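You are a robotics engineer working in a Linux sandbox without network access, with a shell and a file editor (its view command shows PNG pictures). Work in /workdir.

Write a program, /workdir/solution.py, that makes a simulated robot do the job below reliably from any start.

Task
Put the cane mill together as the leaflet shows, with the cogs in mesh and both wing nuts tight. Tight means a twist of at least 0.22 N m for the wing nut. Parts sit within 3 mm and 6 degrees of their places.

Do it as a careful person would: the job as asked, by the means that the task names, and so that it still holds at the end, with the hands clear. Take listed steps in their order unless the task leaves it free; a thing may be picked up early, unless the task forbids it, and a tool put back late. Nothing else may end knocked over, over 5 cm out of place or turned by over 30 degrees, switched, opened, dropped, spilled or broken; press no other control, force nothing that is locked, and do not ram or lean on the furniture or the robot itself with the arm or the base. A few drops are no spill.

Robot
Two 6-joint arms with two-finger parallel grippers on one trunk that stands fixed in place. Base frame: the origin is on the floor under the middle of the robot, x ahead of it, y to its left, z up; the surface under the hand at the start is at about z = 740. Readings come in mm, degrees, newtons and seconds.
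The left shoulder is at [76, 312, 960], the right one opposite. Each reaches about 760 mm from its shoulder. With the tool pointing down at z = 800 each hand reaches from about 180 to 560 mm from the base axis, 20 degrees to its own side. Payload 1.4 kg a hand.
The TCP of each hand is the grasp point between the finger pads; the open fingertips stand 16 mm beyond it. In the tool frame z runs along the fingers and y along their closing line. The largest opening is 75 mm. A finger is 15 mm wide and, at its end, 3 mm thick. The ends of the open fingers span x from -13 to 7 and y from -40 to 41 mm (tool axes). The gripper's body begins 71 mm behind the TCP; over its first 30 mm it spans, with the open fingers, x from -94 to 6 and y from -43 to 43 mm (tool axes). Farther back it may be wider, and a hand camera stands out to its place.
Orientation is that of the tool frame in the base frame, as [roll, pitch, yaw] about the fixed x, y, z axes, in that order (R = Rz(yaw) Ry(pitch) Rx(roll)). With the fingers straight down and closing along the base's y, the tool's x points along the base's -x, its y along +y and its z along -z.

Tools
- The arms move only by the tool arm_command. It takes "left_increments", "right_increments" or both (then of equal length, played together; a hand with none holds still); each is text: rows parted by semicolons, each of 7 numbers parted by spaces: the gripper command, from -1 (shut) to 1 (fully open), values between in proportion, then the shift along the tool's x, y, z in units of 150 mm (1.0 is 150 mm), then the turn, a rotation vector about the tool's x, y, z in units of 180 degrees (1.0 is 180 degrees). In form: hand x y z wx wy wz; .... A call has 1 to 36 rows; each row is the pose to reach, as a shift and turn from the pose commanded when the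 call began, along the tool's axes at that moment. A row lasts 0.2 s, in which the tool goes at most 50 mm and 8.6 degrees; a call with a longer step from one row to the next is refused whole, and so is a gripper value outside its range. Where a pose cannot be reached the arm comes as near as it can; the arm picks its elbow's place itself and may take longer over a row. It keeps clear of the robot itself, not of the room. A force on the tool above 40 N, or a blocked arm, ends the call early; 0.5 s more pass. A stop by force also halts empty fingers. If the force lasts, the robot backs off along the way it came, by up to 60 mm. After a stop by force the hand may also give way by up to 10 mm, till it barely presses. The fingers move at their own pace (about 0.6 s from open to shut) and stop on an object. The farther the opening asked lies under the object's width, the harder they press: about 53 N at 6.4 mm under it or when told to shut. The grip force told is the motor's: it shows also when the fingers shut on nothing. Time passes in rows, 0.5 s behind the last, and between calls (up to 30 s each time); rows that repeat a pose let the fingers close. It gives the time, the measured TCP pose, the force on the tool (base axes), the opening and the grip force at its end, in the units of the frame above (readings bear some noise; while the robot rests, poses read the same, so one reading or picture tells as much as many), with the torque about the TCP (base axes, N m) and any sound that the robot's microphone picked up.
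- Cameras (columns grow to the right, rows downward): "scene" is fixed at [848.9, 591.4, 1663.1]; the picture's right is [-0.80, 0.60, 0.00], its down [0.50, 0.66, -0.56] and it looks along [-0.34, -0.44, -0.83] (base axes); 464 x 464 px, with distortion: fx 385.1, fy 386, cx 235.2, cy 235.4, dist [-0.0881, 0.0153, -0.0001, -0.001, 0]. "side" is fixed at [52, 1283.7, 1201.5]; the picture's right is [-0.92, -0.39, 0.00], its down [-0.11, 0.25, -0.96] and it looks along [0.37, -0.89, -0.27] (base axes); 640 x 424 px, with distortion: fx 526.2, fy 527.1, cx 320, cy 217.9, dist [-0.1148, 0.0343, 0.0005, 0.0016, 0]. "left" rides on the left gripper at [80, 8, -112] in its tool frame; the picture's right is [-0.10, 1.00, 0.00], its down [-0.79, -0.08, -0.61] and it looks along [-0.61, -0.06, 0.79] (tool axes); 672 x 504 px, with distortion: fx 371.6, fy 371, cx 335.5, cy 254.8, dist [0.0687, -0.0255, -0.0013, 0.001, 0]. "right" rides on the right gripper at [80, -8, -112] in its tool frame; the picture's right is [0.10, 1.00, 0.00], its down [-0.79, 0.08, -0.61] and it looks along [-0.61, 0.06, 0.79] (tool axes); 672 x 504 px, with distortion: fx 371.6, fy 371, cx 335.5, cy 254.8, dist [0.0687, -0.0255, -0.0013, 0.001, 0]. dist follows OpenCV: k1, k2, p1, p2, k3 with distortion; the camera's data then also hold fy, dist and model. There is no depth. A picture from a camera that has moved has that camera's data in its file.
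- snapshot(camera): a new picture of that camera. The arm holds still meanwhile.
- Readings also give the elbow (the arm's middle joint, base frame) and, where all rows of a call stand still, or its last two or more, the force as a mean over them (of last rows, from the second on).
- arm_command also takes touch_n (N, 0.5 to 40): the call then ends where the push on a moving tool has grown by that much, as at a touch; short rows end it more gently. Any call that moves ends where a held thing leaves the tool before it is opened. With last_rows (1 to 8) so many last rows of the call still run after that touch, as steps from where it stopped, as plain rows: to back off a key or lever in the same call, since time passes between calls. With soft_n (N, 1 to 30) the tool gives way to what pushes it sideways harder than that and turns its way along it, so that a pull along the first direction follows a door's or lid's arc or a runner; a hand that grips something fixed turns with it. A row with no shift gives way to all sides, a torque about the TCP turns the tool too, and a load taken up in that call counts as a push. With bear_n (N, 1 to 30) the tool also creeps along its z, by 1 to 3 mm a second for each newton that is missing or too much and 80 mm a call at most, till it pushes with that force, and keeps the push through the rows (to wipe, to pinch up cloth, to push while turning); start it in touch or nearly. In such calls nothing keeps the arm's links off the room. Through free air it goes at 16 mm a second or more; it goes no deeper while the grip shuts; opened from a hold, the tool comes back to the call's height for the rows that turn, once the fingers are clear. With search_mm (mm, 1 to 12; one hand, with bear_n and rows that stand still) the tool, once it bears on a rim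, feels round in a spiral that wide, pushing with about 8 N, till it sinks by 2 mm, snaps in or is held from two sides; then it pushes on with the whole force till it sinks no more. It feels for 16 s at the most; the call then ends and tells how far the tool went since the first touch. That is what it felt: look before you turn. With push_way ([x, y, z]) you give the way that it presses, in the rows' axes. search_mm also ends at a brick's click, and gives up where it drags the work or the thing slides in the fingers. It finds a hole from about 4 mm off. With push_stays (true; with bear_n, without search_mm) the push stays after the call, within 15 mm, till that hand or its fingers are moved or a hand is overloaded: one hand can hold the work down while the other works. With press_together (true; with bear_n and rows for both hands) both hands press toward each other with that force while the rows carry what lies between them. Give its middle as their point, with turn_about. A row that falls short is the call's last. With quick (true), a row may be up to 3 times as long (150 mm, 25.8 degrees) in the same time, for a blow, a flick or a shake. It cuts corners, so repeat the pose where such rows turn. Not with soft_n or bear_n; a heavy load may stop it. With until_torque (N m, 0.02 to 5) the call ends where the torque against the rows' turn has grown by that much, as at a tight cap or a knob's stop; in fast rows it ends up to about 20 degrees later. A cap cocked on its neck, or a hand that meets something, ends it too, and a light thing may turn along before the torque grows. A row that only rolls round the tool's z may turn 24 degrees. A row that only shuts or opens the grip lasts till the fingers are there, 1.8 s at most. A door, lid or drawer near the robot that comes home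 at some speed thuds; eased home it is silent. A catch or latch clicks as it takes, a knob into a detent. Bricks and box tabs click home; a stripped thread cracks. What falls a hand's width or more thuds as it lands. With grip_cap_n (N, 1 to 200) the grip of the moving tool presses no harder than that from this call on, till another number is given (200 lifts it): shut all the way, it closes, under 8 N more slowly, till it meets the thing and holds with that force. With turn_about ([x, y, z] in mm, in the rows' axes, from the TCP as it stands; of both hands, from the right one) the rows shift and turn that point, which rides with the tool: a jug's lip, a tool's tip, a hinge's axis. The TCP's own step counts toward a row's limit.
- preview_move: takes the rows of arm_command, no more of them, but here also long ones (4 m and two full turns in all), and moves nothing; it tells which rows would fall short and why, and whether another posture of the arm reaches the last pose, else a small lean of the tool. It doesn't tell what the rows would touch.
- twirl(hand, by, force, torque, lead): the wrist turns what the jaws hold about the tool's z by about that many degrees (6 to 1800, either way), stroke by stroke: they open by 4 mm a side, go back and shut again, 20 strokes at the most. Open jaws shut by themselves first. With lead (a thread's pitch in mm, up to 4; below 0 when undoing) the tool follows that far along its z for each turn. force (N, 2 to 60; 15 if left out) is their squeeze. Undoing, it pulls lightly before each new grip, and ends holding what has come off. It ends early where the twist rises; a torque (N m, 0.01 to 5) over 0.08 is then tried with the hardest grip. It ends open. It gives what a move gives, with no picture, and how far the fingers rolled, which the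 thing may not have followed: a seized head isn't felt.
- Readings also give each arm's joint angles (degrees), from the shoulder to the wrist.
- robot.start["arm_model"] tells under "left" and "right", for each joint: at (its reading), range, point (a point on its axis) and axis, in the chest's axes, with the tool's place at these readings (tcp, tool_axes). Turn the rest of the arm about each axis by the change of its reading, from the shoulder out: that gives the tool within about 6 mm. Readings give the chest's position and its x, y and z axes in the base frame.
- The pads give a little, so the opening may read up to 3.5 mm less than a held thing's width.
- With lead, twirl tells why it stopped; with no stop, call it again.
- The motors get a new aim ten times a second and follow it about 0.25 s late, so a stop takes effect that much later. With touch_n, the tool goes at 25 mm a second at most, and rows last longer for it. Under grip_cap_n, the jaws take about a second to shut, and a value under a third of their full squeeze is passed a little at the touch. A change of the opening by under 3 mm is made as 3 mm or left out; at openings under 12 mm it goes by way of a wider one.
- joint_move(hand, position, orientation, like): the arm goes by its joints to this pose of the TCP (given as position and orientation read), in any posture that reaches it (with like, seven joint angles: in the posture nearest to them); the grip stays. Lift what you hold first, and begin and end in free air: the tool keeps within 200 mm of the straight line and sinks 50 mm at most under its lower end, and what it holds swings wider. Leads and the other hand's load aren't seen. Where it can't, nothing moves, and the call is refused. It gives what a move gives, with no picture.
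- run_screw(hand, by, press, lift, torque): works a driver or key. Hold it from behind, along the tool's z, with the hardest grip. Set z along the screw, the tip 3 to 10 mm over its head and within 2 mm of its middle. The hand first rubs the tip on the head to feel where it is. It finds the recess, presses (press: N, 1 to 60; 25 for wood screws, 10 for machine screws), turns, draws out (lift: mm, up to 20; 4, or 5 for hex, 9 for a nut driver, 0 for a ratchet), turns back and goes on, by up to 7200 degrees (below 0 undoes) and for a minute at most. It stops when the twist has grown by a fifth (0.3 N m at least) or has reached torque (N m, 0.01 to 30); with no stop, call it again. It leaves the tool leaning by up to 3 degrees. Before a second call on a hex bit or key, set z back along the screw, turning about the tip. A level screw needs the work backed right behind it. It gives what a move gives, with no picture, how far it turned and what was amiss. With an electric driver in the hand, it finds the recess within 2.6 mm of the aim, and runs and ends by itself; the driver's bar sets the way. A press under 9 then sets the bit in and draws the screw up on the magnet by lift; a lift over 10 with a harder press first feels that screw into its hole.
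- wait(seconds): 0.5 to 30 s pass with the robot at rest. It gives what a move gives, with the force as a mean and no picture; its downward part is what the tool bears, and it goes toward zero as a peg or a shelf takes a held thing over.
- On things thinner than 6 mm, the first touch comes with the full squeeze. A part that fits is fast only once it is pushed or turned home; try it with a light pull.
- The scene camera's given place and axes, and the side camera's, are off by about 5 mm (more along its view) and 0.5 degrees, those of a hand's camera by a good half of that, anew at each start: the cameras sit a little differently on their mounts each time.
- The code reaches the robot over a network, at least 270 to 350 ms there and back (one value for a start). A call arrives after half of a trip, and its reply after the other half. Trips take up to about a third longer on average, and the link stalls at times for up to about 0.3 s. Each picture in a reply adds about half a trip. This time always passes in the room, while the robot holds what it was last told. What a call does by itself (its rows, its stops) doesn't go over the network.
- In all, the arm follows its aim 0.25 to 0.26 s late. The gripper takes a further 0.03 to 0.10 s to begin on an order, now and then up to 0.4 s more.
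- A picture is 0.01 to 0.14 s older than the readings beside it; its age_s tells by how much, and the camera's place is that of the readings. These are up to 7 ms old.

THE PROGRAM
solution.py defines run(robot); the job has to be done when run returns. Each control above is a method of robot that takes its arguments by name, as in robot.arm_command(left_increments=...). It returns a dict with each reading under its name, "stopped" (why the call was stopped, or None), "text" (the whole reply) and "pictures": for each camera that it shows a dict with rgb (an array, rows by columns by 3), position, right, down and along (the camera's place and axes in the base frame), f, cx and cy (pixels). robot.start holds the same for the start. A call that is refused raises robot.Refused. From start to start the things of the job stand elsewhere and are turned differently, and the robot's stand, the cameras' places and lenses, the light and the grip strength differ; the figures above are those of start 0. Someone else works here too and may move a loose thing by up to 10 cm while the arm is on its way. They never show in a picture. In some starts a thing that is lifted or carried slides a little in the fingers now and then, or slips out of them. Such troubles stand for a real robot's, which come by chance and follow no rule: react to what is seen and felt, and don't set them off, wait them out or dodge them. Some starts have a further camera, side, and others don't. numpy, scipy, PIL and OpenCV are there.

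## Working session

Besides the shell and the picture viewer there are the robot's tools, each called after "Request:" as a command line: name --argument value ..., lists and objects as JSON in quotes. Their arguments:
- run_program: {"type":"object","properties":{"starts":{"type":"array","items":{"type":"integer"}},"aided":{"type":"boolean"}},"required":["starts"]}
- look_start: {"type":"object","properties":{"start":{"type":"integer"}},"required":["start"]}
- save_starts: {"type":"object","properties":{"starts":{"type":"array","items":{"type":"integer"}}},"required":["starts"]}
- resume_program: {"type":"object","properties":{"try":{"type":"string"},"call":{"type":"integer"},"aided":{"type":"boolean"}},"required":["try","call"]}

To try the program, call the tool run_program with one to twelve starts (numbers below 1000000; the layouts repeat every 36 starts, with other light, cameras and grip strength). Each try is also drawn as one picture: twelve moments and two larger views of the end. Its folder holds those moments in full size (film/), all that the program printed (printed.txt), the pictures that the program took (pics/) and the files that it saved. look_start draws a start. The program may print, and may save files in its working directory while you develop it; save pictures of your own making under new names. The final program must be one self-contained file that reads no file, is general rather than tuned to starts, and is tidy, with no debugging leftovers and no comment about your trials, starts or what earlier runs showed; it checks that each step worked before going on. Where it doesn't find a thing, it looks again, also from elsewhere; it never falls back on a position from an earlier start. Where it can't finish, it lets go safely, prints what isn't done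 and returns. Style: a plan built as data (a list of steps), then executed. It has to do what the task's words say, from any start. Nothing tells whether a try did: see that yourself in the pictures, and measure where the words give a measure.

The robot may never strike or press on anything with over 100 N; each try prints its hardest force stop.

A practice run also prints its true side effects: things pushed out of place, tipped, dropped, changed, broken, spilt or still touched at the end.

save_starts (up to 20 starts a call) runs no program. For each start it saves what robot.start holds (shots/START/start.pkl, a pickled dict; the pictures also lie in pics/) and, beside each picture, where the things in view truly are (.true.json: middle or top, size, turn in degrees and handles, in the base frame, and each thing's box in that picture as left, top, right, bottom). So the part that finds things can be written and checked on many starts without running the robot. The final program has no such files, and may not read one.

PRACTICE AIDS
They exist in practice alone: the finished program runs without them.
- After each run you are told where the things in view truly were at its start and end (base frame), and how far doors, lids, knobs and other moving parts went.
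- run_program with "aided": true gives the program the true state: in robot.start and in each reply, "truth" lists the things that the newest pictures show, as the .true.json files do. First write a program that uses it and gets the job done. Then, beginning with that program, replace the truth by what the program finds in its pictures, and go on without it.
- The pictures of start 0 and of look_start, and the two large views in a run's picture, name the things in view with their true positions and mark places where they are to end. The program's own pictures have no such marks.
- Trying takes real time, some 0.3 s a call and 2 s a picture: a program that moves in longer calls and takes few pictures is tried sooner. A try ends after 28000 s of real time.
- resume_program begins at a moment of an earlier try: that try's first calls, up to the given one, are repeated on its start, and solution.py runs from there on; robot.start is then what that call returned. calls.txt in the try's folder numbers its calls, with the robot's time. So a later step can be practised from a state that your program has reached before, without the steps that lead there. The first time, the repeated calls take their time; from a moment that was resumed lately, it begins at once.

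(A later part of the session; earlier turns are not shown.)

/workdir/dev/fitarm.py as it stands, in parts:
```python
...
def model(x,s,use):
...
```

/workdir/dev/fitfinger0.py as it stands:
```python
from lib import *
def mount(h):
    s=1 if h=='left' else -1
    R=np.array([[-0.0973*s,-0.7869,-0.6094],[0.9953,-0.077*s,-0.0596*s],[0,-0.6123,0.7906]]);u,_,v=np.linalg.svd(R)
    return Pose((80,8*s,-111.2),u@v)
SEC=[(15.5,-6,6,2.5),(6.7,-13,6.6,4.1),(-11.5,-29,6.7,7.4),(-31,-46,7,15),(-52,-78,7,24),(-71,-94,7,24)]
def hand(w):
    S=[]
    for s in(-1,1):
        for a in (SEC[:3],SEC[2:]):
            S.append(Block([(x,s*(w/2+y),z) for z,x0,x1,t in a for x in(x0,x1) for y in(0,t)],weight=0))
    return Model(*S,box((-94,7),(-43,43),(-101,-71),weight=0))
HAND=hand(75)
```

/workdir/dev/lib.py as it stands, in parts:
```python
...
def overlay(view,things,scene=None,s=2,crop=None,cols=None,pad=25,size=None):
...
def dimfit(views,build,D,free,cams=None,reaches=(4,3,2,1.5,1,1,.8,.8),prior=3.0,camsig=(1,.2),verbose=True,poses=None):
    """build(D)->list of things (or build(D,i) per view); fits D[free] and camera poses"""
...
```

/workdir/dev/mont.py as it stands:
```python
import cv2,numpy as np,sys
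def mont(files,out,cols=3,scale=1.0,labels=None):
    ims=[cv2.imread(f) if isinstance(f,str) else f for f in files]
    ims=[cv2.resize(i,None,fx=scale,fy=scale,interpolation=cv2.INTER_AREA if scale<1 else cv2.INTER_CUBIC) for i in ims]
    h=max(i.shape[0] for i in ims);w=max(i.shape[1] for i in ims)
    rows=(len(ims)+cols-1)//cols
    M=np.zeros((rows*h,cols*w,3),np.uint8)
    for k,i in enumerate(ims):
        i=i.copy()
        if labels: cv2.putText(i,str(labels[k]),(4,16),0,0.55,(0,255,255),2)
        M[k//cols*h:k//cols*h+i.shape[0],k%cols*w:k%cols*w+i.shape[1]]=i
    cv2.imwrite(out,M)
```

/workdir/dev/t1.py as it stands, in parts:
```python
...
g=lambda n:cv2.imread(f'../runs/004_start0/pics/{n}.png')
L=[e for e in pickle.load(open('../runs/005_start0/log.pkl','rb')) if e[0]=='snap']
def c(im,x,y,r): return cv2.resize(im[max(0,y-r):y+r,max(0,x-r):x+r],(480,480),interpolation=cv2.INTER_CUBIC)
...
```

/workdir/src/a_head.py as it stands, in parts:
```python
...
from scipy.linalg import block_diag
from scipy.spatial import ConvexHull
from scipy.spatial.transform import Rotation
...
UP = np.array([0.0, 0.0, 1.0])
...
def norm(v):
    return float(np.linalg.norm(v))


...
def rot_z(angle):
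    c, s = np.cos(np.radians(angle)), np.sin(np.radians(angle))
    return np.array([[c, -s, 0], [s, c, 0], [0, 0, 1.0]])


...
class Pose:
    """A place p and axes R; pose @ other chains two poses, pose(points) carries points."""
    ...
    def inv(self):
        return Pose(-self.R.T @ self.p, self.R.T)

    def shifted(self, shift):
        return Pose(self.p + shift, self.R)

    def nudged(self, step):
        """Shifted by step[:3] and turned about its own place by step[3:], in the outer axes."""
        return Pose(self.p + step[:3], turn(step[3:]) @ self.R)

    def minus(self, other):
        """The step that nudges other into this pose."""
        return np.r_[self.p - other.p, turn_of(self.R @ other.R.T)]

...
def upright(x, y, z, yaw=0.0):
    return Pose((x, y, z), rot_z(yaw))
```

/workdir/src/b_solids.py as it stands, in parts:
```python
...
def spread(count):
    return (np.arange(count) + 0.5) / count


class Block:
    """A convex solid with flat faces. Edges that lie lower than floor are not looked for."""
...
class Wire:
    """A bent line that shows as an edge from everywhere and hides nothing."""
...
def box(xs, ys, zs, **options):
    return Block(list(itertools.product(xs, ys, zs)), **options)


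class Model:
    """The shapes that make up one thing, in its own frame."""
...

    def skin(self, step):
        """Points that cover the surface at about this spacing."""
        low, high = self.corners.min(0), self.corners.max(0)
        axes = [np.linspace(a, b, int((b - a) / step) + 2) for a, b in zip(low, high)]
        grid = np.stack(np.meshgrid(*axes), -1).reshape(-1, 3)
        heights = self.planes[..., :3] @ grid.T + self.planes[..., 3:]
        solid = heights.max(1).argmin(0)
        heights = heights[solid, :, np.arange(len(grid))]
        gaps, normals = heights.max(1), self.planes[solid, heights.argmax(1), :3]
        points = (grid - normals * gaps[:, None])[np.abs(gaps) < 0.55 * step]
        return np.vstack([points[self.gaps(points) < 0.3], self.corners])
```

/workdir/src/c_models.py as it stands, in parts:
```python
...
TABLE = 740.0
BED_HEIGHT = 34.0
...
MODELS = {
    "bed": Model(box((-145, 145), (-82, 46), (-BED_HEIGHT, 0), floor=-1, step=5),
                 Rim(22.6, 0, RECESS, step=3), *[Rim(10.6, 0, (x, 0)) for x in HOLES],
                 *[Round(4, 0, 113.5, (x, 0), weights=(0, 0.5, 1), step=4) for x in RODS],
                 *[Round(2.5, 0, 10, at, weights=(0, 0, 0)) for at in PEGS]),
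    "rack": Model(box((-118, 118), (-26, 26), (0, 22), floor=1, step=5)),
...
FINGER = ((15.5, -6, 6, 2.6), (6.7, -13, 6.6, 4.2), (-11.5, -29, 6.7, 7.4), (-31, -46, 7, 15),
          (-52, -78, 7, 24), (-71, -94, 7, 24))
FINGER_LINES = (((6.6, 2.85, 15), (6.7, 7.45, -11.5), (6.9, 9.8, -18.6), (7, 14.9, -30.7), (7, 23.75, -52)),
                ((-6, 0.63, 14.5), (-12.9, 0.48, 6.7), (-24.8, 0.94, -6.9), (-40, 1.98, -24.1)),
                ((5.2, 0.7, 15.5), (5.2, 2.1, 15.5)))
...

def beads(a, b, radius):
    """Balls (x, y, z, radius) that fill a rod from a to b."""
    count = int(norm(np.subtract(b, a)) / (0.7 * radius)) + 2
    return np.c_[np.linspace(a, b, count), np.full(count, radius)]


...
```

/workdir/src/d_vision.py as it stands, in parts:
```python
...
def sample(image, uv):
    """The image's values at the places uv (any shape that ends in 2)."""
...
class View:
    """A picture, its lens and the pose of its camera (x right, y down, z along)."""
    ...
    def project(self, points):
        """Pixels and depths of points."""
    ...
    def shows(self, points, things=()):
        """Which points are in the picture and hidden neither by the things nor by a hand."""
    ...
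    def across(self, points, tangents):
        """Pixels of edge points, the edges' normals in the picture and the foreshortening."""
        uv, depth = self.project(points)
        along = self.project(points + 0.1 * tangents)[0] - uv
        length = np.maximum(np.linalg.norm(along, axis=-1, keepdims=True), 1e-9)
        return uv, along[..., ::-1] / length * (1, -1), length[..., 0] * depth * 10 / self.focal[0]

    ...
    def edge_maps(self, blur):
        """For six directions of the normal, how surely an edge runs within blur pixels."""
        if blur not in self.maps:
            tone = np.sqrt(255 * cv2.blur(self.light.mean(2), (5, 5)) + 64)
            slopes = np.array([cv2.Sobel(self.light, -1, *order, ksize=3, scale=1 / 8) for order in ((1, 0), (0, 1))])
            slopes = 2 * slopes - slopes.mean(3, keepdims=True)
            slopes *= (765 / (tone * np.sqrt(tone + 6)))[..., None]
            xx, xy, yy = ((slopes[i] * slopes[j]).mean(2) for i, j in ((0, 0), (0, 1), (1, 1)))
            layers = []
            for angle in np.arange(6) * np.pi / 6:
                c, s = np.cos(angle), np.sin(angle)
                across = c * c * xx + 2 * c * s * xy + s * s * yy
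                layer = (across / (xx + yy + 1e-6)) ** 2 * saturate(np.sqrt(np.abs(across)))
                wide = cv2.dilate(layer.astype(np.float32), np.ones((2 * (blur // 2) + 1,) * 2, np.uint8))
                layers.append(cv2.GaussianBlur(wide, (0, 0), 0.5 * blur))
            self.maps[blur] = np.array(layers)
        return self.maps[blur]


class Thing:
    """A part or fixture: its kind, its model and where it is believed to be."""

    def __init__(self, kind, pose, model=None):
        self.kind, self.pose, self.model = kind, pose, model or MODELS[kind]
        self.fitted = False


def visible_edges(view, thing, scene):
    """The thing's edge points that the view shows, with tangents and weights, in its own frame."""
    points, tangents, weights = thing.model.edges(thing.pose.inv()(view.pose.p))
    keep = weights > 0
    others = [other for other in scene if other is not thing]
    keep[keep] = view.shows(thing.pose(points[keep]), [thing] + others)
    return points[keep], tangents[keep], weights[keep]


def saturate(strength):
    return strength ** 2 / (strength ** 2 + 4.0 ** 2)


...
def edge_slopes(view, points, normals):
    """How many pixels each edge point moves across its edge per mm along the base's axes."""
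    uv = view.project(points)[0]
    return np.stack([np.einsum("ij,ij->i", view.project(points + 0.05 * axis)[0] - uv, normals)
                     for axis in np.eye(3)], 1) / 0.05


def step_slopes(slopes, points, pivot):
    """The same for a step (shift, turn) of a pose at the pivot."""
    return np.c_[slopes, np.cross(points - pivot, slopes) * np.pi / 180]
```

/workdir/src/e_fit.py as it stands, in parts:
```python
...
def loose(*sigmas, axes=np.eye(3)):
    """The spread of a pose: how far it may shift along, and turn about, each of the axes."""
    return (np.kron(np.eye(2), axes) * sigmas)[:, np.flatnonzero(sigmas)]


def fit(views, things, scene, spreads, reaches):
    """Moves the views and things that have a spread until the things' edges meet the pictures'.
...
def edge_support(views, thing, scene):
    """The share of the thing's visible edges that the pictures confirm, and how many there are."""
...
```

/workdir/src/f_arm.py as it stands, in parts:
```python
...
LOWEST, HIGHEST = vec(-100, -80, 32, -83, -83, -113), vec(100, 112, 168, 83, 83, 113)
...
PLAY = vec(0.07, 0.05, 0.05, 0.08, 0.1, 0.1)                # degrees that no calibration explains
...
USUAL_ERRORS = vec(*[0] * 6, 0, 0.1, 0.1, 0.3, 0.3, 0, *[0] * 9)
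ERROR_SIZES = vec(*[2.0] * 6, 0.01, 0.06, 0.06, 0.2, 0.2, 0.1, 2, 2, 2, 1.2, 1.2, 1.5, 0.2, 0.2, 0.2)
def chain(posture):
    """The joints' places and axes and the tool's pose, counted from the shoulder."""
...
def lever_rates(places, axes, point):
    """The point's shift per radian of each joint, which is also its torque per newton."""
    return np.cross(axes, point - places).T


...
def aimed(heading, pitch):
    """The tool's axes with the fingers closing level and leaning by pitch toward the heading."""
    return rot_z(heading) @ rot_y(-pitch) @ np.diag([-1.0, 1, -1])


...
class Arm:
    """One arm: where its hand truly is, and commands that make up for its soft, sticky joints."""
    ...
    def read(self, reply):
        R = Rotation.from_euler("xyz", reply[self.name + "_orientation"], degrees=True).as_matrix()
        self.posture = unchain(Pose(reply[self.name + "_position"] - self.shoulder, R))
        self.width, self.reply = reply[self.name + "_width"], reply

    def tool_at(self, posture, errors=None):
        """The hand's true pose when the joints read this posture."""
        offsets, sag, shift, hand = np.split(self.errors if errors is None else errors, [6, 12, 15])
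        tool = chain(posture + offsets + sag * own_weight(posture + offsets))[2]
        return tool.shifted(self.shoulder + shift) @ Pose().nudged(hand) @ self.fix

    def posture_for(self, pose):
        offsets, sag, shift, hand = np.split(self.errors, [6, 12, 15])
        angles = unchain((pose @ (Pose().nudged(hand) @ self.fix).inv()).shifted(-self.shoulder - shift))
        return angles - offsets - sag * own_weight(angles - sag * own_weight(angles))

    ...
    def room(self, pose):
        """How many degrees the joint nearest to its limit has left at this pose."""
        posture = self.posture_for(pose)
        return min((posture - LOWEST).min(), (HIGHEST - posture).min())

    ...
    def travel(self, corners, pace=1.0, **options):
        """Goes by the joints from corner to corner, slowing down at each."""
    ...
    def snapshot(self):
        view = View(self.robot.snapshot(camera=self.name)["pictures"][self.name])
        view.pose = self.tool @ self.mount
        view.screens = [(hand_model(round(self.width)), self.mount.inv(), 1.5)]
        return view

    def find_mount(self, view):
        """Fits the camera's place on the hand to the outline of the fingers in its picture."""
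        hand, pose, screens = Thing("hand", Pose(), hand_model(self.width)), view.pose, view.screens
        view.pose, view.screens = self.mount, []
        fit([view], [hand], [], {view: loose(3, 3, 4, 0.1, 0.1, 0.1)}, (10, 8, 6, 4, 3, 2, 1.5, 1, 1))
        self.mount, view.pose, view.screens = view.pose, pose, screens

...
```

View /workdir/dev/m1.png

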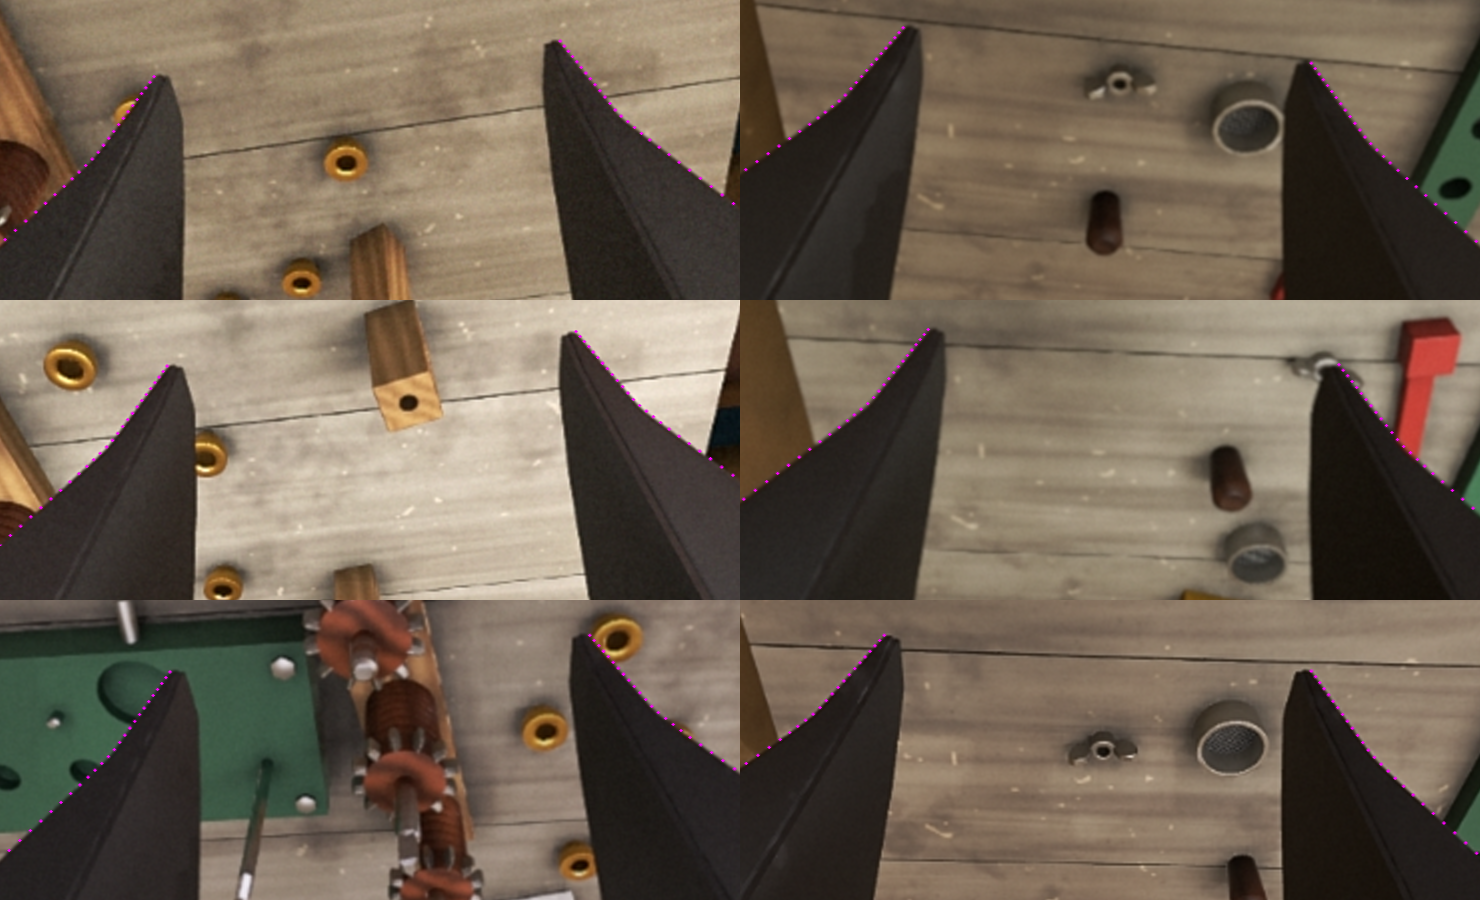

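```bash
cd /workdir/dev; cat > fitfinger.py <<'E'
from lib import *
from fitfinger0 import mount
V=[];W=[]
for s in range(0,36):
    d=pickle.load(open(f'../shots/{s}/start.pkl','rb'))
    for h in('left','right'):
        v=View(d['pictures'][h]);v.pose=mount(h);v.h=h;V.append(v);W.append(75)
OUT=[(6.6,2.85,15),(6.7,7.45,-11.5),(6.9,9.8,-18.6),(7,14.9,-30.7),(7,23.75,-52)]
INN=[(-6,.63,14.5),(-12.9,.48,6.7),(-24.8,.94,-6.9),(-40,1.98,-24.1)]
D={}
for n,P in(('o',OUT),('i',INN)):
    for k,p in enumerate(P):
        for a,x in zip('xyz',p):D[f'{n}{k}{a}']=x
D.update(tx=5.8,tz=15.5)
def fing(D,w):
    S=[box((0,1),(0,1),(-500,-499),weight=0)]
    for s in(-1,1):
        for n,P in(('o',OUT),('i',INN)): S.append(Wire([(D[f'{n}{k}x'],s*(w/2+D[f'{n}{k}y']),D[f'{n}{k}z']) for k in range(len(P))]))
        S.append(Wire([(D['tx'],s*(w/2+.7),D['tz']),(D['tx'],s*(w/2+2.1),D['tz'])],weight=2))
    return Model(*S)
def build(D):
    c={w:[Thing('f',Pose(),fing(D,w))] for w in set(W)};return [c[w] for w in W]
dimfit(V,build,D,[],cams=True,camsig=(2.5,.1),reaches=(10,8,6,4,3,2,1.5,1))
for rep in range(2):
    E=np.array([v.pose.minus(mount(v.h)) for v in V]);print(E[0::2].mean(0),E[1::2].mean(0),E.std(0))
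    dimfit(V,build,D,[k for k in D if k[-1]=='y' or k=='tx'],cams=True,camsig=(.3,.03),reaches=(1.5,1,1,.8),prior=1)
E=np.array([v.pose.minus(mount(v.h)) for v in V]);print(E[0::2].mean(0),E[1::2].mean(0),E.std(0))
T=build(D)
mont([overlay(V[i],T[i],crop=(120,180,560,380),s=2) for i in(0,1,8,23)],'m1.png',2)
E
python fitfinger.py
```

```text
med|res| 0.138 
[ 0.91  0.26 -1.53 -0.04 -0.05  0.  ] [ 1.56  0.19 -2.95  0.01 -0.05  0.  ] [2.42 1.81 3.39 0.11 0.07 0.05]
med|res| 0.1 o0y=3.04(0.03) o1y=7.63(0.03) o2y=9.99(0.04) o3y=15.01(0.04) o4y=23.89(0.04) i0y=0.62(0.02) i1y=0.47(0.01) i2y=0.92(0.01) i3y=1.96(0.01) tx=5.69(0.04)
[ 1.01  0.26 -1.47 -0.04 -0.05  0.  ] [ 1.65  0.19 -2.89  0.01 -0.04  0.  ] [2.42 1.81 3.41 0.12 0.08 0.05]
med|res| 0.097 o0y=3.12(0.03) o1y=7.72(0.03) o2y=10.12(0.04) o3y=15.13(0.04) o4y=24.01(0.04) i0y=0.63(0.02) i1y=0.48(0.01) i2y=0.93(0.01) i3y=1.97(0.01) tx=5.78(0.04)
[ 1.1   0.26 -1.42 -0.04 -0.05  0.  ] [ 1.73  0.19 -2.84  0.01 -0.04  0.  ] [2.42 1.81 3.42 0.12 0.08 0.06]
```

View /workdir/dev/m1.png

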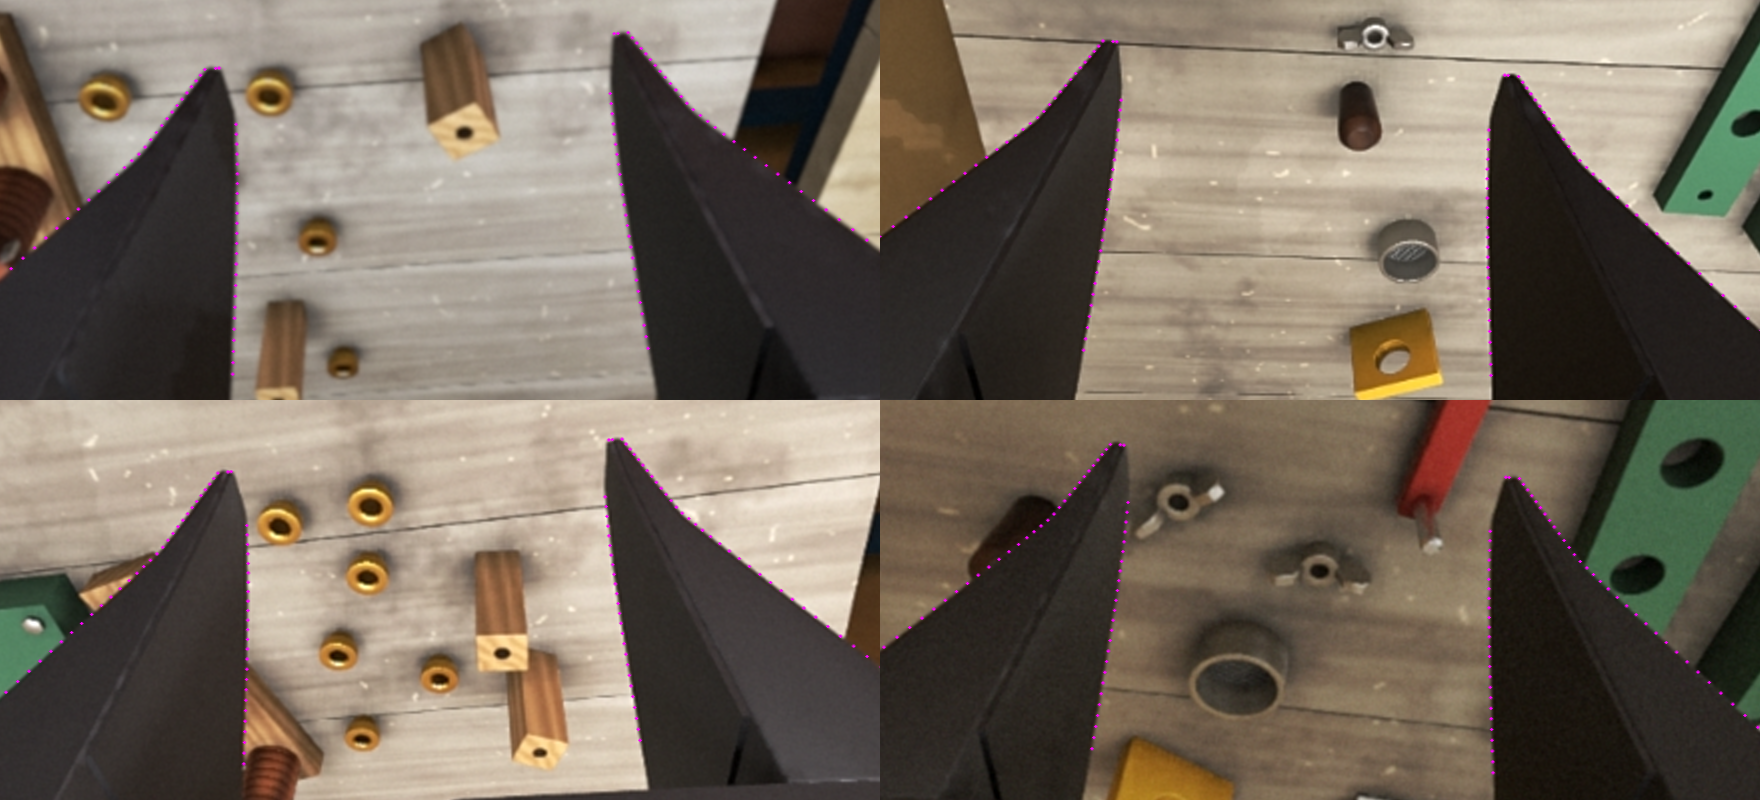

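```bash
cd /workdir/dev; cat > t2.py <<'E'
from lib import *
from fitfinger0 import mount
L=pickle.load(open('../runs/008_start0/log.pkl','rb'))
S=[e for e in L if e[0]=='snap' and e[1]=='left']
d=pickle.load(open(f'../shots/0/start.pkl','rb'))
V=[View(e[2]) for e in S]+[View(d['pictures']['left'])];W=[e[3]['left_width'] for e in S]+[75];print(W)
for v in V:v.pose=mount('left')
OUT=[(6.6,3.1,15),(6.7,7.7,-11.5),(6.9,10.1,-18.6),(7,15.1,-30.7),(7,24,-52)]
INN=[(-6,.63,14.5),(-12.9,.48,6.7),(-24.8,.94,-6.9),(-40,1.98,-24.1)]
D=dict(x=0,y=0,z=0,dy=0)
def fing(D,w):
    S=[box((0,1),(0,1),(-500,-499),weight=0)]
    for s in(-1,1):
        for P in (OUT,INN) if w>30 else (OUT,): S.append(Wire([(x,s*(w/2+y+D['dy']),z) for x,y,z in P]))
        S.append(Wire([(5.8,s*(w/2+.7),15.5),(5.8,s*(w/2+2.1),15.5)],weight=2))
    return Model(*S)
def build(D): return [[Thing('f',Pose((D['x'],D['y'],D['z'])),fing(D,w))] for w in W]
dimfit(V,build,D,['x','y','z'],reaches=(6,4,3,2,1.5,1,1))
dimfit(V,build,D,list(D),reaches=(2,1.5,1,1,1))
E
python t2.py
```

```text
[55.9, 38.1, 18.9, 0.0, 75.1, 75]
med|res| 0.274 x=1.18(0.03) y=-2.52(0.01) z=-0.03(0.08)
med|res| 0.247 x=1.92(0.09) y=-2.41(0.02) z=-1.29(0.16) dy=-0.35(0.04)
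```

```bash
cd /workdir/src; python - <<'E'
s=open('c_models.py').read()
a=s.index('FINGER_LINES');b=s.index('def beads')
s=s[:a]+'''FINGER_LINES = (((7.2, 2.7, 13.6), (7.3, 7.3, -12.7), (7.5, 9.6, -19.7), (7.6, 14.6, -31.7), (7.6, 23.4, -52.7)),
                ((-5.3, 0.25, 13.1), (-12.1, 0.1, 5.4), (-23.9, 0.55, -8.1), (-38.9, 1.55, -25.1)),
                ((6.4, 0.3, 14.1), (6.4, 1.7, 14.1)))
PALM = box((-94, 7), (-43, 43), (-101, -71), weight=0)


@functools.lru_cache(None)
def hand_model(opening):
    return Model(PALM, *[Block([(x, side * (opening / 2 + y), z) for z, *xs, thickness in sections
                                for x in xs for y in (0, thickness)], weight=0)
                         for side in (-1, 1) for sections in (FINGER[:3], FINGER[2:])])


def finger_outline(opening):
    return Model(PALM, *[Wire([(x, side * (opening / 2 + y), z) for x, y, z in line], step=1.5)
                         for side in (-1, 1) for line in FINGER_LINES])


'''+s[b:]
open('c_models.py','w').write(s)
s=open('f_arm.py').read()
s=s.replace('Pose(), hand_model(self.width)), view.pose','Pose(), finger_outline(self.width)), view.pose')
open('f_arm.py','w').write(s)
E
cat >> e_fit.py <<'E'
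def steps_within(spans, spacings):
    """A grid of steps that reaches so far each way in each of the six directions."""
    axes = [spacing * np.arange(-(span // spacing), span // spacing + 1) if span else [0.0]
            for span, spacing in zip(spans, spacings)]
    return np.array(list(itertools.product(*axes)))


def stepped_pixels(view, thing, points, steps):
    """Where points of the thing come to lie in the picture after each of the small steps."""
    points = thing.pose(points)
    pixels = view.project(points)[0]
    return [np.clip(pixels[:, k] + 0.5 + steps @ step_slopes(
        edge_slopes(view, points, np.eye(2)[[k] * len(points)]), points, thing.pose.p).T,
        0, view.size[k] - 1).astype(int) for k in (1, 0)]


def step_scores(views, thing, scene, steps, blur):
    """For each step of the thing, how well the pictures show its edges and its colour."""
    edges, colours, edge_count, colour_count = np.zeros(len(steps)), np.zeros(len(steps)), 3.0, 3.0
    for view in views:
        points, tangents, weights = visible_edges(view, thing, scene)
        if len(points) < 4:
            continue
        some = slice(None, None, len(points) // 120 + 1)
        points, tangents, weights = points[some], tangents[some], weights[some] * some.step
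        normals = view.across(thing.pose(points), tangents @ thing.pose.R.T)[1]
        layers = np.round(np.arctan2(normals[:, 1], normals[:, 0]) * 6 / np.pi).astype(int) % 6
        edges += view.edge_maps(blur)[(layers, *stepped_pixels(view, thing, points, steps))] @ weights
        edge_count += weights.sum()
        points = visible_faces(view, thing, scene)
        if len(points):
            colours += view.likeness(thing.kind)[tuple(stepped_pixels(view, thing, points, steps))].sum(1)
            colour_count += len(points)
    return edges / edge_count + 0.5 * colours / colour_count


def search(views, thing, scene, steps, blur):
    """Moves the thing by that one of the steps which suits the pictures best; returns its score."""
    scores = step_scores(views, thing, scene, steps, blur)
    thing.pose = thing.pose.nudged(steps[scores.argmax()])
    return scores.max()


E
python - <<'E'
s=open('/workdir/src/d_vision.py').read()
s=s.replace('''def saturate(''','''def visible_faces(view, thing, scene):
    """Points of the thing's painted surface that the view shows, in its own frame."""
    points = thing.model.paint
    return points[view.shows(thing.pose(points), [thing] + [other for other in scene if other is not thing])]


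def saturate(''')
s=s.replace('''        return self.maps[blur]
''','''        return self.maps[blur]

    def tints(self):
        """Each pixel's redness, blueness and brightness, as logarithms against the bare table."""
        if "tints" not in self.maps:
            red, green, blue = np.moveaxis(0.5 * np.log(self.light + 0.25), 2, 0)
            tints = np.dstack([red - green, blue - green, green])
            spots = np.array(list(itertools.product(range(280, 840, 12), range(-560, 560, 12), [TABLE])), float)
            table = sample(tints, self.project(spots[self.shows(spots)])[0])
            table = table[(np.abs(table[:, :2] - (0.08, -0.12)) < (0.16, 0.25)).all(1)]
            self.maps["tints"] = tints - np.median(table, axis=0) if len(table) > 20 else tints
        return self.maps["tints"]

    def likeness(self, kind):
        """From 0 to 1, how much each pixel has the colour of this kind of thing."""
        if kind not in self.maps:
            self.maps[kind] = np.clip((-self.tints()[..., 0] - 0.15) / 0.15, 0, 1)
        return self.maps[kind]
''')
open('/workdir/src/d_vision.py','w').write(s)
s=open('/workdir/src/b_solids.py').read()
s=s.replace('''    def skin(self, step):''','''    @functools.cached_property
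    def paint(self):
        """Some points of the first solid's surface, whose colour stands for the thing's."""
        points = Model(self.solids[0]).skin(self.radius / 7)
        return points[::len(points) // 150 + 1]

    def skin(self, step):''')
open('/workdir/src/b_solids.py','w').write(s)
E
cat > g_cell.py <<'E'
# ------------------------------------------------------------------------------ the workplace

class Trouble(Exception):
    """Something did not go as planned."""


class Cell:
    """Both arms and all that stands on the table: safe ways to move, and looking at things."""

    def __init__(self, robot):
        self.robot, self.things, self.bed = robot, [], None
        self.arms = {name: Arm(robot, name) for name in ("left", "right")}
        self.dice = np.random.default_rng(0)

    def clearances(self, arm, postures, opening=None, load=None, ignore=()):
        """For each posture, how near the arm and its load come to anything (40 mm at the most)."""
        balls = [arm.balls(posture, arm.width if opening is None else opening, load) for posture in postures]
        centres, radii = np.array([ball[0] for ball in balls]), balls[0][1]
        gaps = np.minimum(centres[..., 2] - radii - TABLE, 40)
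        reach = (radii + 40)[:, None]
        low, high = centres - reach, centres + reach
        lowest, highest = low.min((0, 1)), high.max((0, 1))
        for thing in self.things:
            corners = thing.pose(thing.model.corners)
            least, most = corners.min(0), corners.max(0)
            if thing is not arm.held and thing not in ignore and (lowest < most).all() and (highest > least).all():
                near = (low < most).all(2) & (high > least).all(2)
                apart = thing.model.gaps(thing.pose.inv()(centres[near])) - np.broadcast_to(radii, near.shape)[near]
                gaps[near] = np.minimum(gaps[near], apart)
        return gaps.min(1)

    def route(self, arm, goal):
        """The corners of a short way to the goal posture that keeps well clear of everything."""
        load = arm.grasp(arm.held.model.skin(7)) if arm.held else None
        ends = np.array([arm.posture, goal])
        end_places = np.array([arm.tool_at(end).p for end in ends])
        end_gaps = self.clearances(arm, ends, load=load)

        @functools.lru_cache(None)
        def clear(i, j):
            count = 3 + int(np.abs((corners[j] - corners[i]) * (9, 9, 7, 4, 3, 2)).sum() / 16)
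            postures = np.linspace(corners[i], corners[j], count)
            for some in (postures[count // 2::count], postures[::3], postures[1::3], postures[2::3]):
                away = np.linalg.norm([arm.tool_at(posture).p - end_places for posture in some], axis=2)
                wanted = np.minimum((end_gaps - 3 + 0.12 * away).min(1), 22)
                if (self.clearances(arm, some, load=load) < wanted).any():
                    return False
            return True

        def effort(way):
            return sum(np.abs((corners[j] - corners[i]) * (1.4, 1.6, 1.2, 1, 1, 1)).max() + 6
                       for i, j in zip(way, way[1:]))

        raised = [[arm.posture_for(arm.tool_at(end).shifted(UP * rise)) for rise in (30, 70, 130)]
                  + [end + (0, -back, bend, back - bend, 0, 0) for back, bend in ((8, 0), (18, 4), (30, 16), (45, 25))]
                  for end in ends]
        between = [(ends[0] + share * (goal - ends[0])) + (0, -back, bend, 0.6 * (back - bend), 0, 0)
                   for share in (0.3, 0.5, 0.7) for back, bend in ((8, 0), (18, 4), (30, 12), (45, 20))]
        corners = np.clip([*ends, *raised[0], *raised[1], *between], np.minimum(LOWEST, ends.min(0)),
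                          np.maximum(HIGHEST, ends.max(0)))
        ways = [(0, *vias, 1) for count in range(3) for vias in itertools.permutations(range(2, len(corners)), count)]
        for way in sorted(ways, key=effort):
            if all(clear(*leg) for leg in sorted(zip(way, way[1:]))):
                return corners[list(way[1:])]
        raise Trouble(f"no clear way for the {arm.name} arm")

    def go(self, arm, pose, **options):
        arm.fix = Pose()
        stopped = arm.travel(self.route(arm, arm.posture_for(pose)), pace=0.8 if arm.held else 1.0, **options)
        if stopped:
            raise Trouble(f"the {arm.name} arm was stopped: {stopped}")

    def face(self, arm, point, distance, pitch, swing=0.0):
        """Takes the camera to where it sees the point, as nearly from this side as is safe."""
        azimuth = np.degrees(np.arctan2(*(point - arm.shoulder)[1::-1]))
        sight = arm.mount((0, -0.36 * distance, distance))
        changes = itertools.product((0, 20, -20, 45, -45), (0, 10, -10, 20, 35), (0, 0.15, 0.3, 0.6, -0.2))
        for more_swing, more_pitch, farther in sorted(changes, key=lambda c: norm(np.multiply(c, (1, 1.5, 120)))):
            R = aimed(azimuth + swing + more_swing, pitch + more_pitch)
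            pose = Pose(point - R @ (sight + farther * (sight - arm.mount.p)), R)
            if arm.room(pose) > 2 and self.clearances(arm, [arm.posture_for(pose)])[0] > 25:
                self.go(arm, pose, rest=2)
                return arm.snapshot()
        raise Trouble(f"the {arm.name} camera cannot get a view")


E
cat > h_survey.py <<'E'
# ------------------------------------------------------------------------ finding the things

def rough_bed(views):
    """The bed's pose, from the green that the views show at the height of its top."""
    spacing = 3.0
    xs, ys = np.arange(200, 900, spacing), np.arange(-450, 450, spacing)
    grid = np.stack([*np.meshgrid(xs, ys, indexing="ij"), np.full((len(xs), len(ys)), TABLE + BED_HEIGHT)], -1)
    votes = np.zeros(grid.shape[:2], np.float32)
    for view in views:
        seen = view.shows(grid.reshape(-1, 3)).reshape(votes.shape)
        votes += seen * (sample(view.likeness("bed"), view.project(grid)[0]) - 0.4)
    patch = np.stack(np.meshgrid(*[np.arange(-60, 61) * spacing] * 2, [-1.0], indexing="ij"), -1).reshape(-1, 3)
    found = []
    for yaw in np.arange(-140, -39, 2.0):
        gaps = MODELS["bed"].gaps(patch @ rot_z(yaw)).reshape(121, 121)
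        stencil = (1.0 * (gaps < 0) - 0.5 * ((gaps > 6) & (gaps < 24))).astype(np.float32)
        match = cv2.filter2D(votes, -1, stencil / (gaps < 0).sum(), borderType=cv2.BORDER_CONSTANT)
        found.append((match.max(), *grid[np.unravel_index(match.argmax(), match.shape)], yaw))
    score, *place = max(found)
    return upright(*place), score


def sight_bed(arm, view):
    """The bed's pose in the camera's frame and how exactly the view tells it, or None."""
    bed = Thing("bed", rough_bed([view])[0])
    for _ in range(2):
        search([view], bed, [], steps_within((18, 18, 0, 0, 0, 3), (3, 3, 0, 0, 0, 1)), 4)
    fit([view], [bed], [], {bed: loose(6, 6, 6, 3, 3, 2)}, (8, 6, 5, 4, 3, 2))
    told = fit([view], [bed], [], {bed: loose(6, 6, 6, 3, 3, 2)}, (3, 2, 1.5, 1, 1, 1))[bed]
    support, count = edge_support([view], bed, [])
    return (view.pose.inv() @ bed.pose, told) if support > 0.4 and count > 100 else None


def calibrate(arms, sightings, bed):
    """Finds both arms' errors and the bed's pose from sightings (arm, posture, seen pose, told)."""
    size = len(USUAL_ERRORS)

    def unpack(amounts):
        errors = {arm: USUAL_ERRORS + ERROR_SIZES * amounts[k * size:][:size] for k, arm in enumerate(arms)}
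        return errors, bed.nudged(loose(30, 30, 0, 0, 0, 5) @ amounts[-3:])

    weights = []
    for arm, posture, _, told in sightings:
        places, axes, _ = chain(posture)
        play = np.vstack([np.radians(lever_rates(places + arm.shoulder, axes, bed.p)), axes.T]) * PLAY
        doubt = 4 * np.linalg.inv(told + 1e-3 * np.eye(6)) + play @ play.T + np.diag([0.1] * 3 + [0.002] * 3)
        weights.append(np.linalg.inv(np.linalg.cholesky(doubt)))

    def misses(amounts):
        errors, pose = unpack(amounts)
        found = [weight @ (arm.tool_at(posture, errors[arm]) @ arm.mount @ seen).minus(pose)
                 for (arm, posture, seen, _), weight in zip(sightings, weights)]
        return np.concatenate([miss / (1 + (miss / 3) ** 2) ** 0.25 for miss in found] + [amounts])

    best = least_squares(misses, np.zeros(len(arms) * size + 3), ftol=1e-4)
    errors, pose = unpack(best.x)
    for arm in arms:
        arm.errors = errors[arm]
    return pose, best.fun[:6 * len(sightings)].reshape(-1, 6)


E
sed -i 's/^from scipy.spatial import ConvexHull/from scipy.optimize import least_squares\nfrom scipy.spatial import ConvexHull/' a_head.py
cd ../dev; cat > t2.py <<'E'
from lib import *
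import kin0,time
L=[e for e in pickle.load(open('../runs/005_start0/log.pkl','rb')) if e[0]=='snap']
class R: pass
r=R();r.start=pickle.load(open(f'../shots/0/start.pkl','rb'))
A={h:Arm(r,h) for h in('left','right')}
for h,a in A.items():a.find_mount(View(r.start['pictures'][h]))
S=[];ims=[]
for i,e in enumerate(L):
    if not(i<16 or 26<=i<42):continue
    a=A[e[1]];a.read(e[3]);r.snapshot=lambda camera:{'pictures':{camera:e[2]}}
    v=a.snapshot();t=time.time();s=sight_bed(a,v)
    if s:
        S.append((a,a.posture,*s));b=Thing('bed',v.pose@s[0]);print(i,b.pose.p,round(b.pose.yaw,1),round(b.pose.tilt,1),np.round(edge_support([v],b,[]),2),round(time.time()-t,2))
    else:print(i,'fail')
t=time.time();p,res=calibrate(list(A.values()),S,upright(520,40,774,-90));print(p.p,p.yaw,time.time()-t);print(np.linalg.norm(res,axis=1))
for a in A.values():print(a.errors)
pickle.dump([(s[0].name,*s[1:]) for s in S],open('S5.pkl','wb'))
E
python t2.py
```

```text
0 fail
1 fail
2 fail
3 fail
4 fail
5 fail
6 fail
7 fail
8 fail
9 fail
10 fail
11 fail
12 [497.62  53.54 758.67] -93.2 4.5 [  0.44 320.2 ] 0.59
13 fail
14 fail
15 fail
26 [519.49  33.27 764.95] -89.2 1.4 [  0.83 303.6 ] 0.56
27 [515.6   37.99 767.7 ] -88.9 1.8 [  0.86 367.8 ] 0.47
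28 [520.85  37.62 769.95] -89.0 1.8 [  0.89 337.8 ] 0.51
29 [516.17  36.52 766.21] -89.1 1.6 [  0.88 315.3 ] 0.69
30 [518.2   35.21 766.45] -89.2 1.8 [  0.87 337.2 ] 0.42
31 [517.45  36.25 763.99] -87.0 1.6 [  0.53 311.8 ] 0.43
32 [516.13  37.65 766.53] -88.9 1.5 [  0.86 328.6 ] 0.44
33 [514.95  36.25 764.99] -89.0 1.6 [  0.89 313.7 ] 0.43
34 [516.88  35.41 765.84] -88.9 1.9 [  0.89 323.7 ] 0.42
35 [517.54  33.36 762.93] -89.1 1.1 [  0.78 281.  ] 0.42
36 [516.33  36.72 765.69] -88.8 1.4 [  0.77 328.8 ] 0.44
37 [516.59  33.97 765.69] -88.5 0.8 [  0.66 334.  ] 0.41
38 [516.47  34.72 762.58] -89.2 1.2 [  0.78 304.4 ] 0.41
39 [514.85  36.54 765.39] -88.5 1.2 [  0.74 317.5 ] 0.41
40 [516.2   36.69 764.68] -88.6 1.7 [  0.87 319.1 ] 0.43
41 [518.08  35.8  767.65] -89.2 1.7 [  0.86 329.8 ] 0.44
[519.92  42.03 774.  ] -90.23000705756574 2.0416312217712402
[0.74 2.46 2.06 1.08 1.01 1.07 5.68 2.25 1.08 1.64 2.25 1.72 3.43 2.43 2.21 2.82 1.2 ]
[-1.98 -0.83 -1.26 -1.45 -3.04 -4.26 -0.    0.09  0.09  0.29  0.3   0.   -0.27 -0.81 -0.03 -0.02 -0.31  0.01 -0.05 -0.01 -0.04]
[-0.35 -0.29 -0.34  0.13 -1.14  1.16  0.    0.04  0.09  0.24  0.34 -0.    0.28  0.8  -0.97 -1.6  -0.56  1.1   0.22  0.16  0.02]
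```

```bash
cd /workdir/src; python - <<'E'
s=open('e_fit.py').read()
a=s.index('def steps_within');b=s.index('def stepped_pixels')
s=s[:a]+s[b:]
a=s.index('def search(')
s=s[:a]+'''def search(views, thing, scene, spread, blurs):
    """Tries many poses within the spread, more narrowly each round; returns the best score."""
    dice = np.random.default_rng(0)
    count = 60 * spread.shape[1] ** 2
    for blur in blurs:
        steps = np.vstack([np.zeros(6), dice.uniform(-1, 1, (count, spread.shape[1])) @ spread.T])
        scores = step_scores(views, thing, scene, steps * (blur / blurs[0]) ** 1.3, blur)
        thing.pose = thing.pose.nudged(steps[scores.argmax()] * (blur / blurs[0]) ** 1.3)
    return scores.max()


'''
open('e_fit.py','w').write(s)
s=open('h_survey.py').read()
s=s.replace('''    for _ in range(2):
        search([view], bed, [], steps_within((18, 18, 0, 0, 0, 3), (3, 3, 0, 0, 0, 1)), 4)
    fit([view], [bed], [], {bed: loose(6, 6, 6, 3, 3, 2)}, (8, 6, 5, 4, 3, 2))
''','''    spread = np.c_[loose(14, 14, 0, 5, 5, 3), np.r_[0.06 * (bed.pose.p - view.pose.p), 0, 0, 0]]
    search([view], bed, [], spread, (10, 10, 6, 6, 4, 4))
    fit([view], [bed], [], {bed: loose(6, 6, 6, 3, 3, 2)}, (5, 4, 4, 3, 3, 2))
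''')
open('h_survey.py','w').write(s)
E
cd ../dev; python t2.py
```

```text
0 [497.03  57.49 746.89] -92.8 5.6 [  0.82 325.  ] 0.66
1 fail
2 [504.02  59.94 757.91] -93.2 6.1 [  0.8 321.4] 0.59
3 [503.09  59.   753.96] -93.1 6.1 [  0.83 295.8 ] 0.56
4 [503.44  59.38 754.26] -93.2 6.0 [  0.82 292.2 ] 0.58
5 [499.33  54.46 750.41] -92.8 5.6 [  0.81 304.1 ] 0.58
6 [497.76  61.82 752.88] -93.1 6.3 [  0.8 287. ] 0.55
7 fail
8 [499.06  59.21 752.46] -93.2 6.3 [  0.8 305.8] 0.55
9 [503.96  58.98 756.65] -93.1 6.2 [  0.81 360.4 ] 0.54
10 [501.55  62.18 751.  ] -92.7 6.2 [  0.81 294.  ] 0.54
11 [494.2   55.23 748.5 ] -92.7 5.6 [  0.82 319.  ] 0.59
12 [497.93  53.31 755.41] -93.2 5.7 [  0.79 331.  ] 0.58
13 [504.13  58.71 756.08] -93.2 6.2 [  0.81 328.1 ] 0.66
14 [496.07   1.43 752.31] -93.1 3.8 [  0.42 317.4 ] 0.98
15 fail
26 [519.4   33.25 765.07] -89.3 1.7 [  0.86 303.7 ] 0.55
27 [515.6   37.99 767.7 ] -88.9 1.8 [  0.86 367.8 ] 0.57
28 [520.84  37.62 769.95] -89.0 1.8 [  0.89 337.8 ] 0.53
29 [516.17  36.52 766.21] -89.1 1.6 [  0.88 315.3 ] 0.78
30 [518.2   35.21 766.45] -89.2 1.8 [  0.87 337.2 ] 0.59
31 [516.76  35.71 765.03] -89.2 1.7 [  0.87 312.8 ] 0.57
32 [516.11  37.64 766.56] -88.9 1.5 [  0.86 328.6 ] 0.57
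33 [514.95  36.25 764.99] -89.0 1.6 [  0.89 313.7 ] 0.56
34 [516.88  35.41 765.84] -88.9 1.9 [  0.89 323.7 ] 0.52
35 [517.52  33.48 762.88] -89.3 1.6 [  0.85 282.5 ] 0.54
36 [516.56  36.94 765.27] -89.0 1.7 [  0.85 328.8 ] 0.55
37 [516.73  34.77 765.12] -89.2 1.6 [  0.85 335.4 ] 0.57
38 [516.38  34.64 762.8 ] -89.3 1.6 [  0.85 304.9 ] 0.56
39 [515.25  37.15 764.68] -88.9 1.6 [  0.87 317.5 ] 0.64
40 [516.2   36.69 764.68] -88.6 1.7 [  0.87 319.1 ] 0.6
41 [518.08  35.8  767.65] -89.2 1.7 [  0.86 329.8 ] 0.62
[531.03  28.31 774.  ] -91.94332887284517 2.925616502761841
[ 1.75  1.43  1.34  1.48  2.22  1.34  1.35  1.14  2.53  2.79  0.98  1.56 16.49  2.37  2.09  1.01  1.11  1.    0.95  2.35  1.1   1.55  1.98  1.47  1.74  1.96  1.42  2.58  1.18]
[-1.13 -0.29 -1.76 -3.23 -0.38 -2.09 -0.    0.06  0.08  0.24  0.31 -0.   -0.63 -0.79 -2.08 -0.64  0.18  1.28 -0.    0.06 -0.02]
[-2.19  0.13 -0.51  0.12 -1.23  1.02  0.    0.02  0.09  0.25  0.32 -0.    0.58  0.84 -0.6  -1.58 -0.47  0.75  0.18  0.12  0.02]
```

```bash
cd /workdir/dev; sed -i 's/support > 0.4 and/support > 0.6 and/' ../src/h_survey.py; python t2.py | tail -4; cat > t3.py <<'E'
from lib import *
L=[e for e in pickle.load(open('../runs/005_start0/log.pkl','rb')) if e[0]=='snap']
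T=pickle.load(open('views5t.pkl','rb'))
class R: pass
r=R();r.start=pickle.load(open(f'../shots/0/start.pkl','rb'))
A={h:Arm(r,h) for h in('left','right')}
for h,a in A.items():a.find_mount(View(r.start['pictures'][h]))
S=[(A[s[0]],*s[1:]) for s in pickle.load(open('S5.pkl','rb'))]
rng=np.random.default_rng(0)
for n in (2,3,4,4,12):
    U=[S[i] for i in rng.choice(12,n,replace=False)]+[S[12+i] for i in rng.choice(16,n,replace=False)]
    p,res=calibrate(list(A.values()),U,upright(520,40,774,-90));W=upright(520,40.3,774,-90)@p.inv()
    E=[]
    for e,(_,c,Rr) in zip(L,T):
        a=A[e[1]];a.read(e[3]);E.append((W@a.tool).minus(Pose(c,Rr)@a.mount.inv()))
    E=np.array(E);print(n,p.p,round(p.yaw,2))
    for sl in (slice(0,16),slice(16,26),slice(26,42),slice(42,52)):print('   ',E[sl].mean(0),E[sl].std(0))
E
python t3.py
```

```text
[530.96  27.64 774.  ] -92.04059451014675 3.165959119796753
[1.53 1.52 1.56 1.59 1.79 1.35 1.34 1.1  2.51 2.31 1.07 1.42 2.37 2.07 1.03 1.1  1.   0.95 2.34 1.1  1.56 1.98 1.49 1.75 1.96 1.43 2.59 1.19]
[-1.24 -0.44 -1.61 -3.24 -0.31 -2.11  0.    0.06  0.09  0.25  0.28 -0.   -0.4  -0.76 -1.97 -1.22  0.14  1.88 -0.04  0.01 -0.02]
[-2.25  0.07 -0.45  0.11 -1.23  1.06  0.    0.02  0.09  0.25  0.32 -0.    0.35  0.82 -0.66 -1.51 -0.45  0.74  0.19  0.12  0.02]
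2 [528.66  27.83 774.  ] -92.18
    [ 0.17 -0.18  0.88  0.04  0.11 -0.03] [0.69 1.01 0.29 0.16 0.09 0.15]
    [-2.53 -0.34  0.7   0.06  0.14 -0.09] [0.63 0.8  0.71 0.14 0.08 0.22]
    [ 0.4   0.01  0.83 -0.01  0.14  0.09] [0.77 0.81 0.9  0.09 0.19 0.16]
    [ 3.06 -0.48  0.84 -0.35  0.28  0.09] [0.79 1.58 1.09 0.14 0.19 0.19]
3 [526.82  27.95 774.  ] -92.44
    [0.59 0.32 0.96 0.02 0.19 0.09] [0.98 1.59 0.31 0.15 0.11 0.15]
    [-3.97 -0.52  0.88  0.01  0.14  0.04] [1.18 1.53 0.77 0.13 0.13 0.22]
    [-0.43 -0.18  1.99  0.01 -0.17  0.14] [0.79 0.74 0.61 0.12 0.22 0.17]
    [ 3.39  0.67  0.3  -0.55  0.1   0.17] [1.14 1.44 0.43 0.16 0.25 0.2 ]
4 [528.31  27.88 774.  ] -92.12
    [ 0.45  0.1   0.96 -0.11  0.15  0.11] [0.77 0.99 0.45 0.13 0.09 0.15]
    [-2.34 -0.41  0.45 -0.06  0.1   0.05] [0.71 0.8  0.37 0.1  0.08 0.22]
    [-0.02  0.04  1.62  0.05  0.1   0.15] [0.73 0.74 0.67 0.1  0.14 0.17]
    [ 1.86 -0.02  0.75 -0.3   0.24  0.15] [0.79 1.37 0.69 0.13 0.14 0.18]
4 [530.15  28.57 774.  ] -91.58
    [ 0.25  0.67  0.89 -0.05  0.23  0.09] [0.62 1.37 0.26 0.13 0.11 0.15]
    [-0.64  1.07  0.98 -0.06  0.24  0.03] [0.39 1.   1.07 0.12 0.08 0.21]
    [ 0.46 -0.82  0.49 -0.02  0.12 -0.06] [0.75 1.17 0.93 0.08 0.12 0.16]
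    [-0.92 -2.09  0.71 -0.31  0.27 -0.06] [0.47 1.82 1.19 0.13 0.1  0.18]
12 [530.8   27.49 774.  ] -92.07
    [ 0.14  0.23  0.84 -0.02  0.12  0.08] [0.56 0.98 0.3  0.12 0.09 0.15]
    [-2.83  0.74  0.59  0.04  0.15  0.02] [0.88 0.91 0.74 0.11 0.06 0.22]
    [ 0.18 -0.48  1.08  0.    0.12  0.03] [0.66 0.67 0.56 0.09 0.07 0.17]
    [ 0.63 -1.49 -0.19 -0.31  0.39  0.03] [0.62 1.15 0.52 0.1  0.07 0.19]
```

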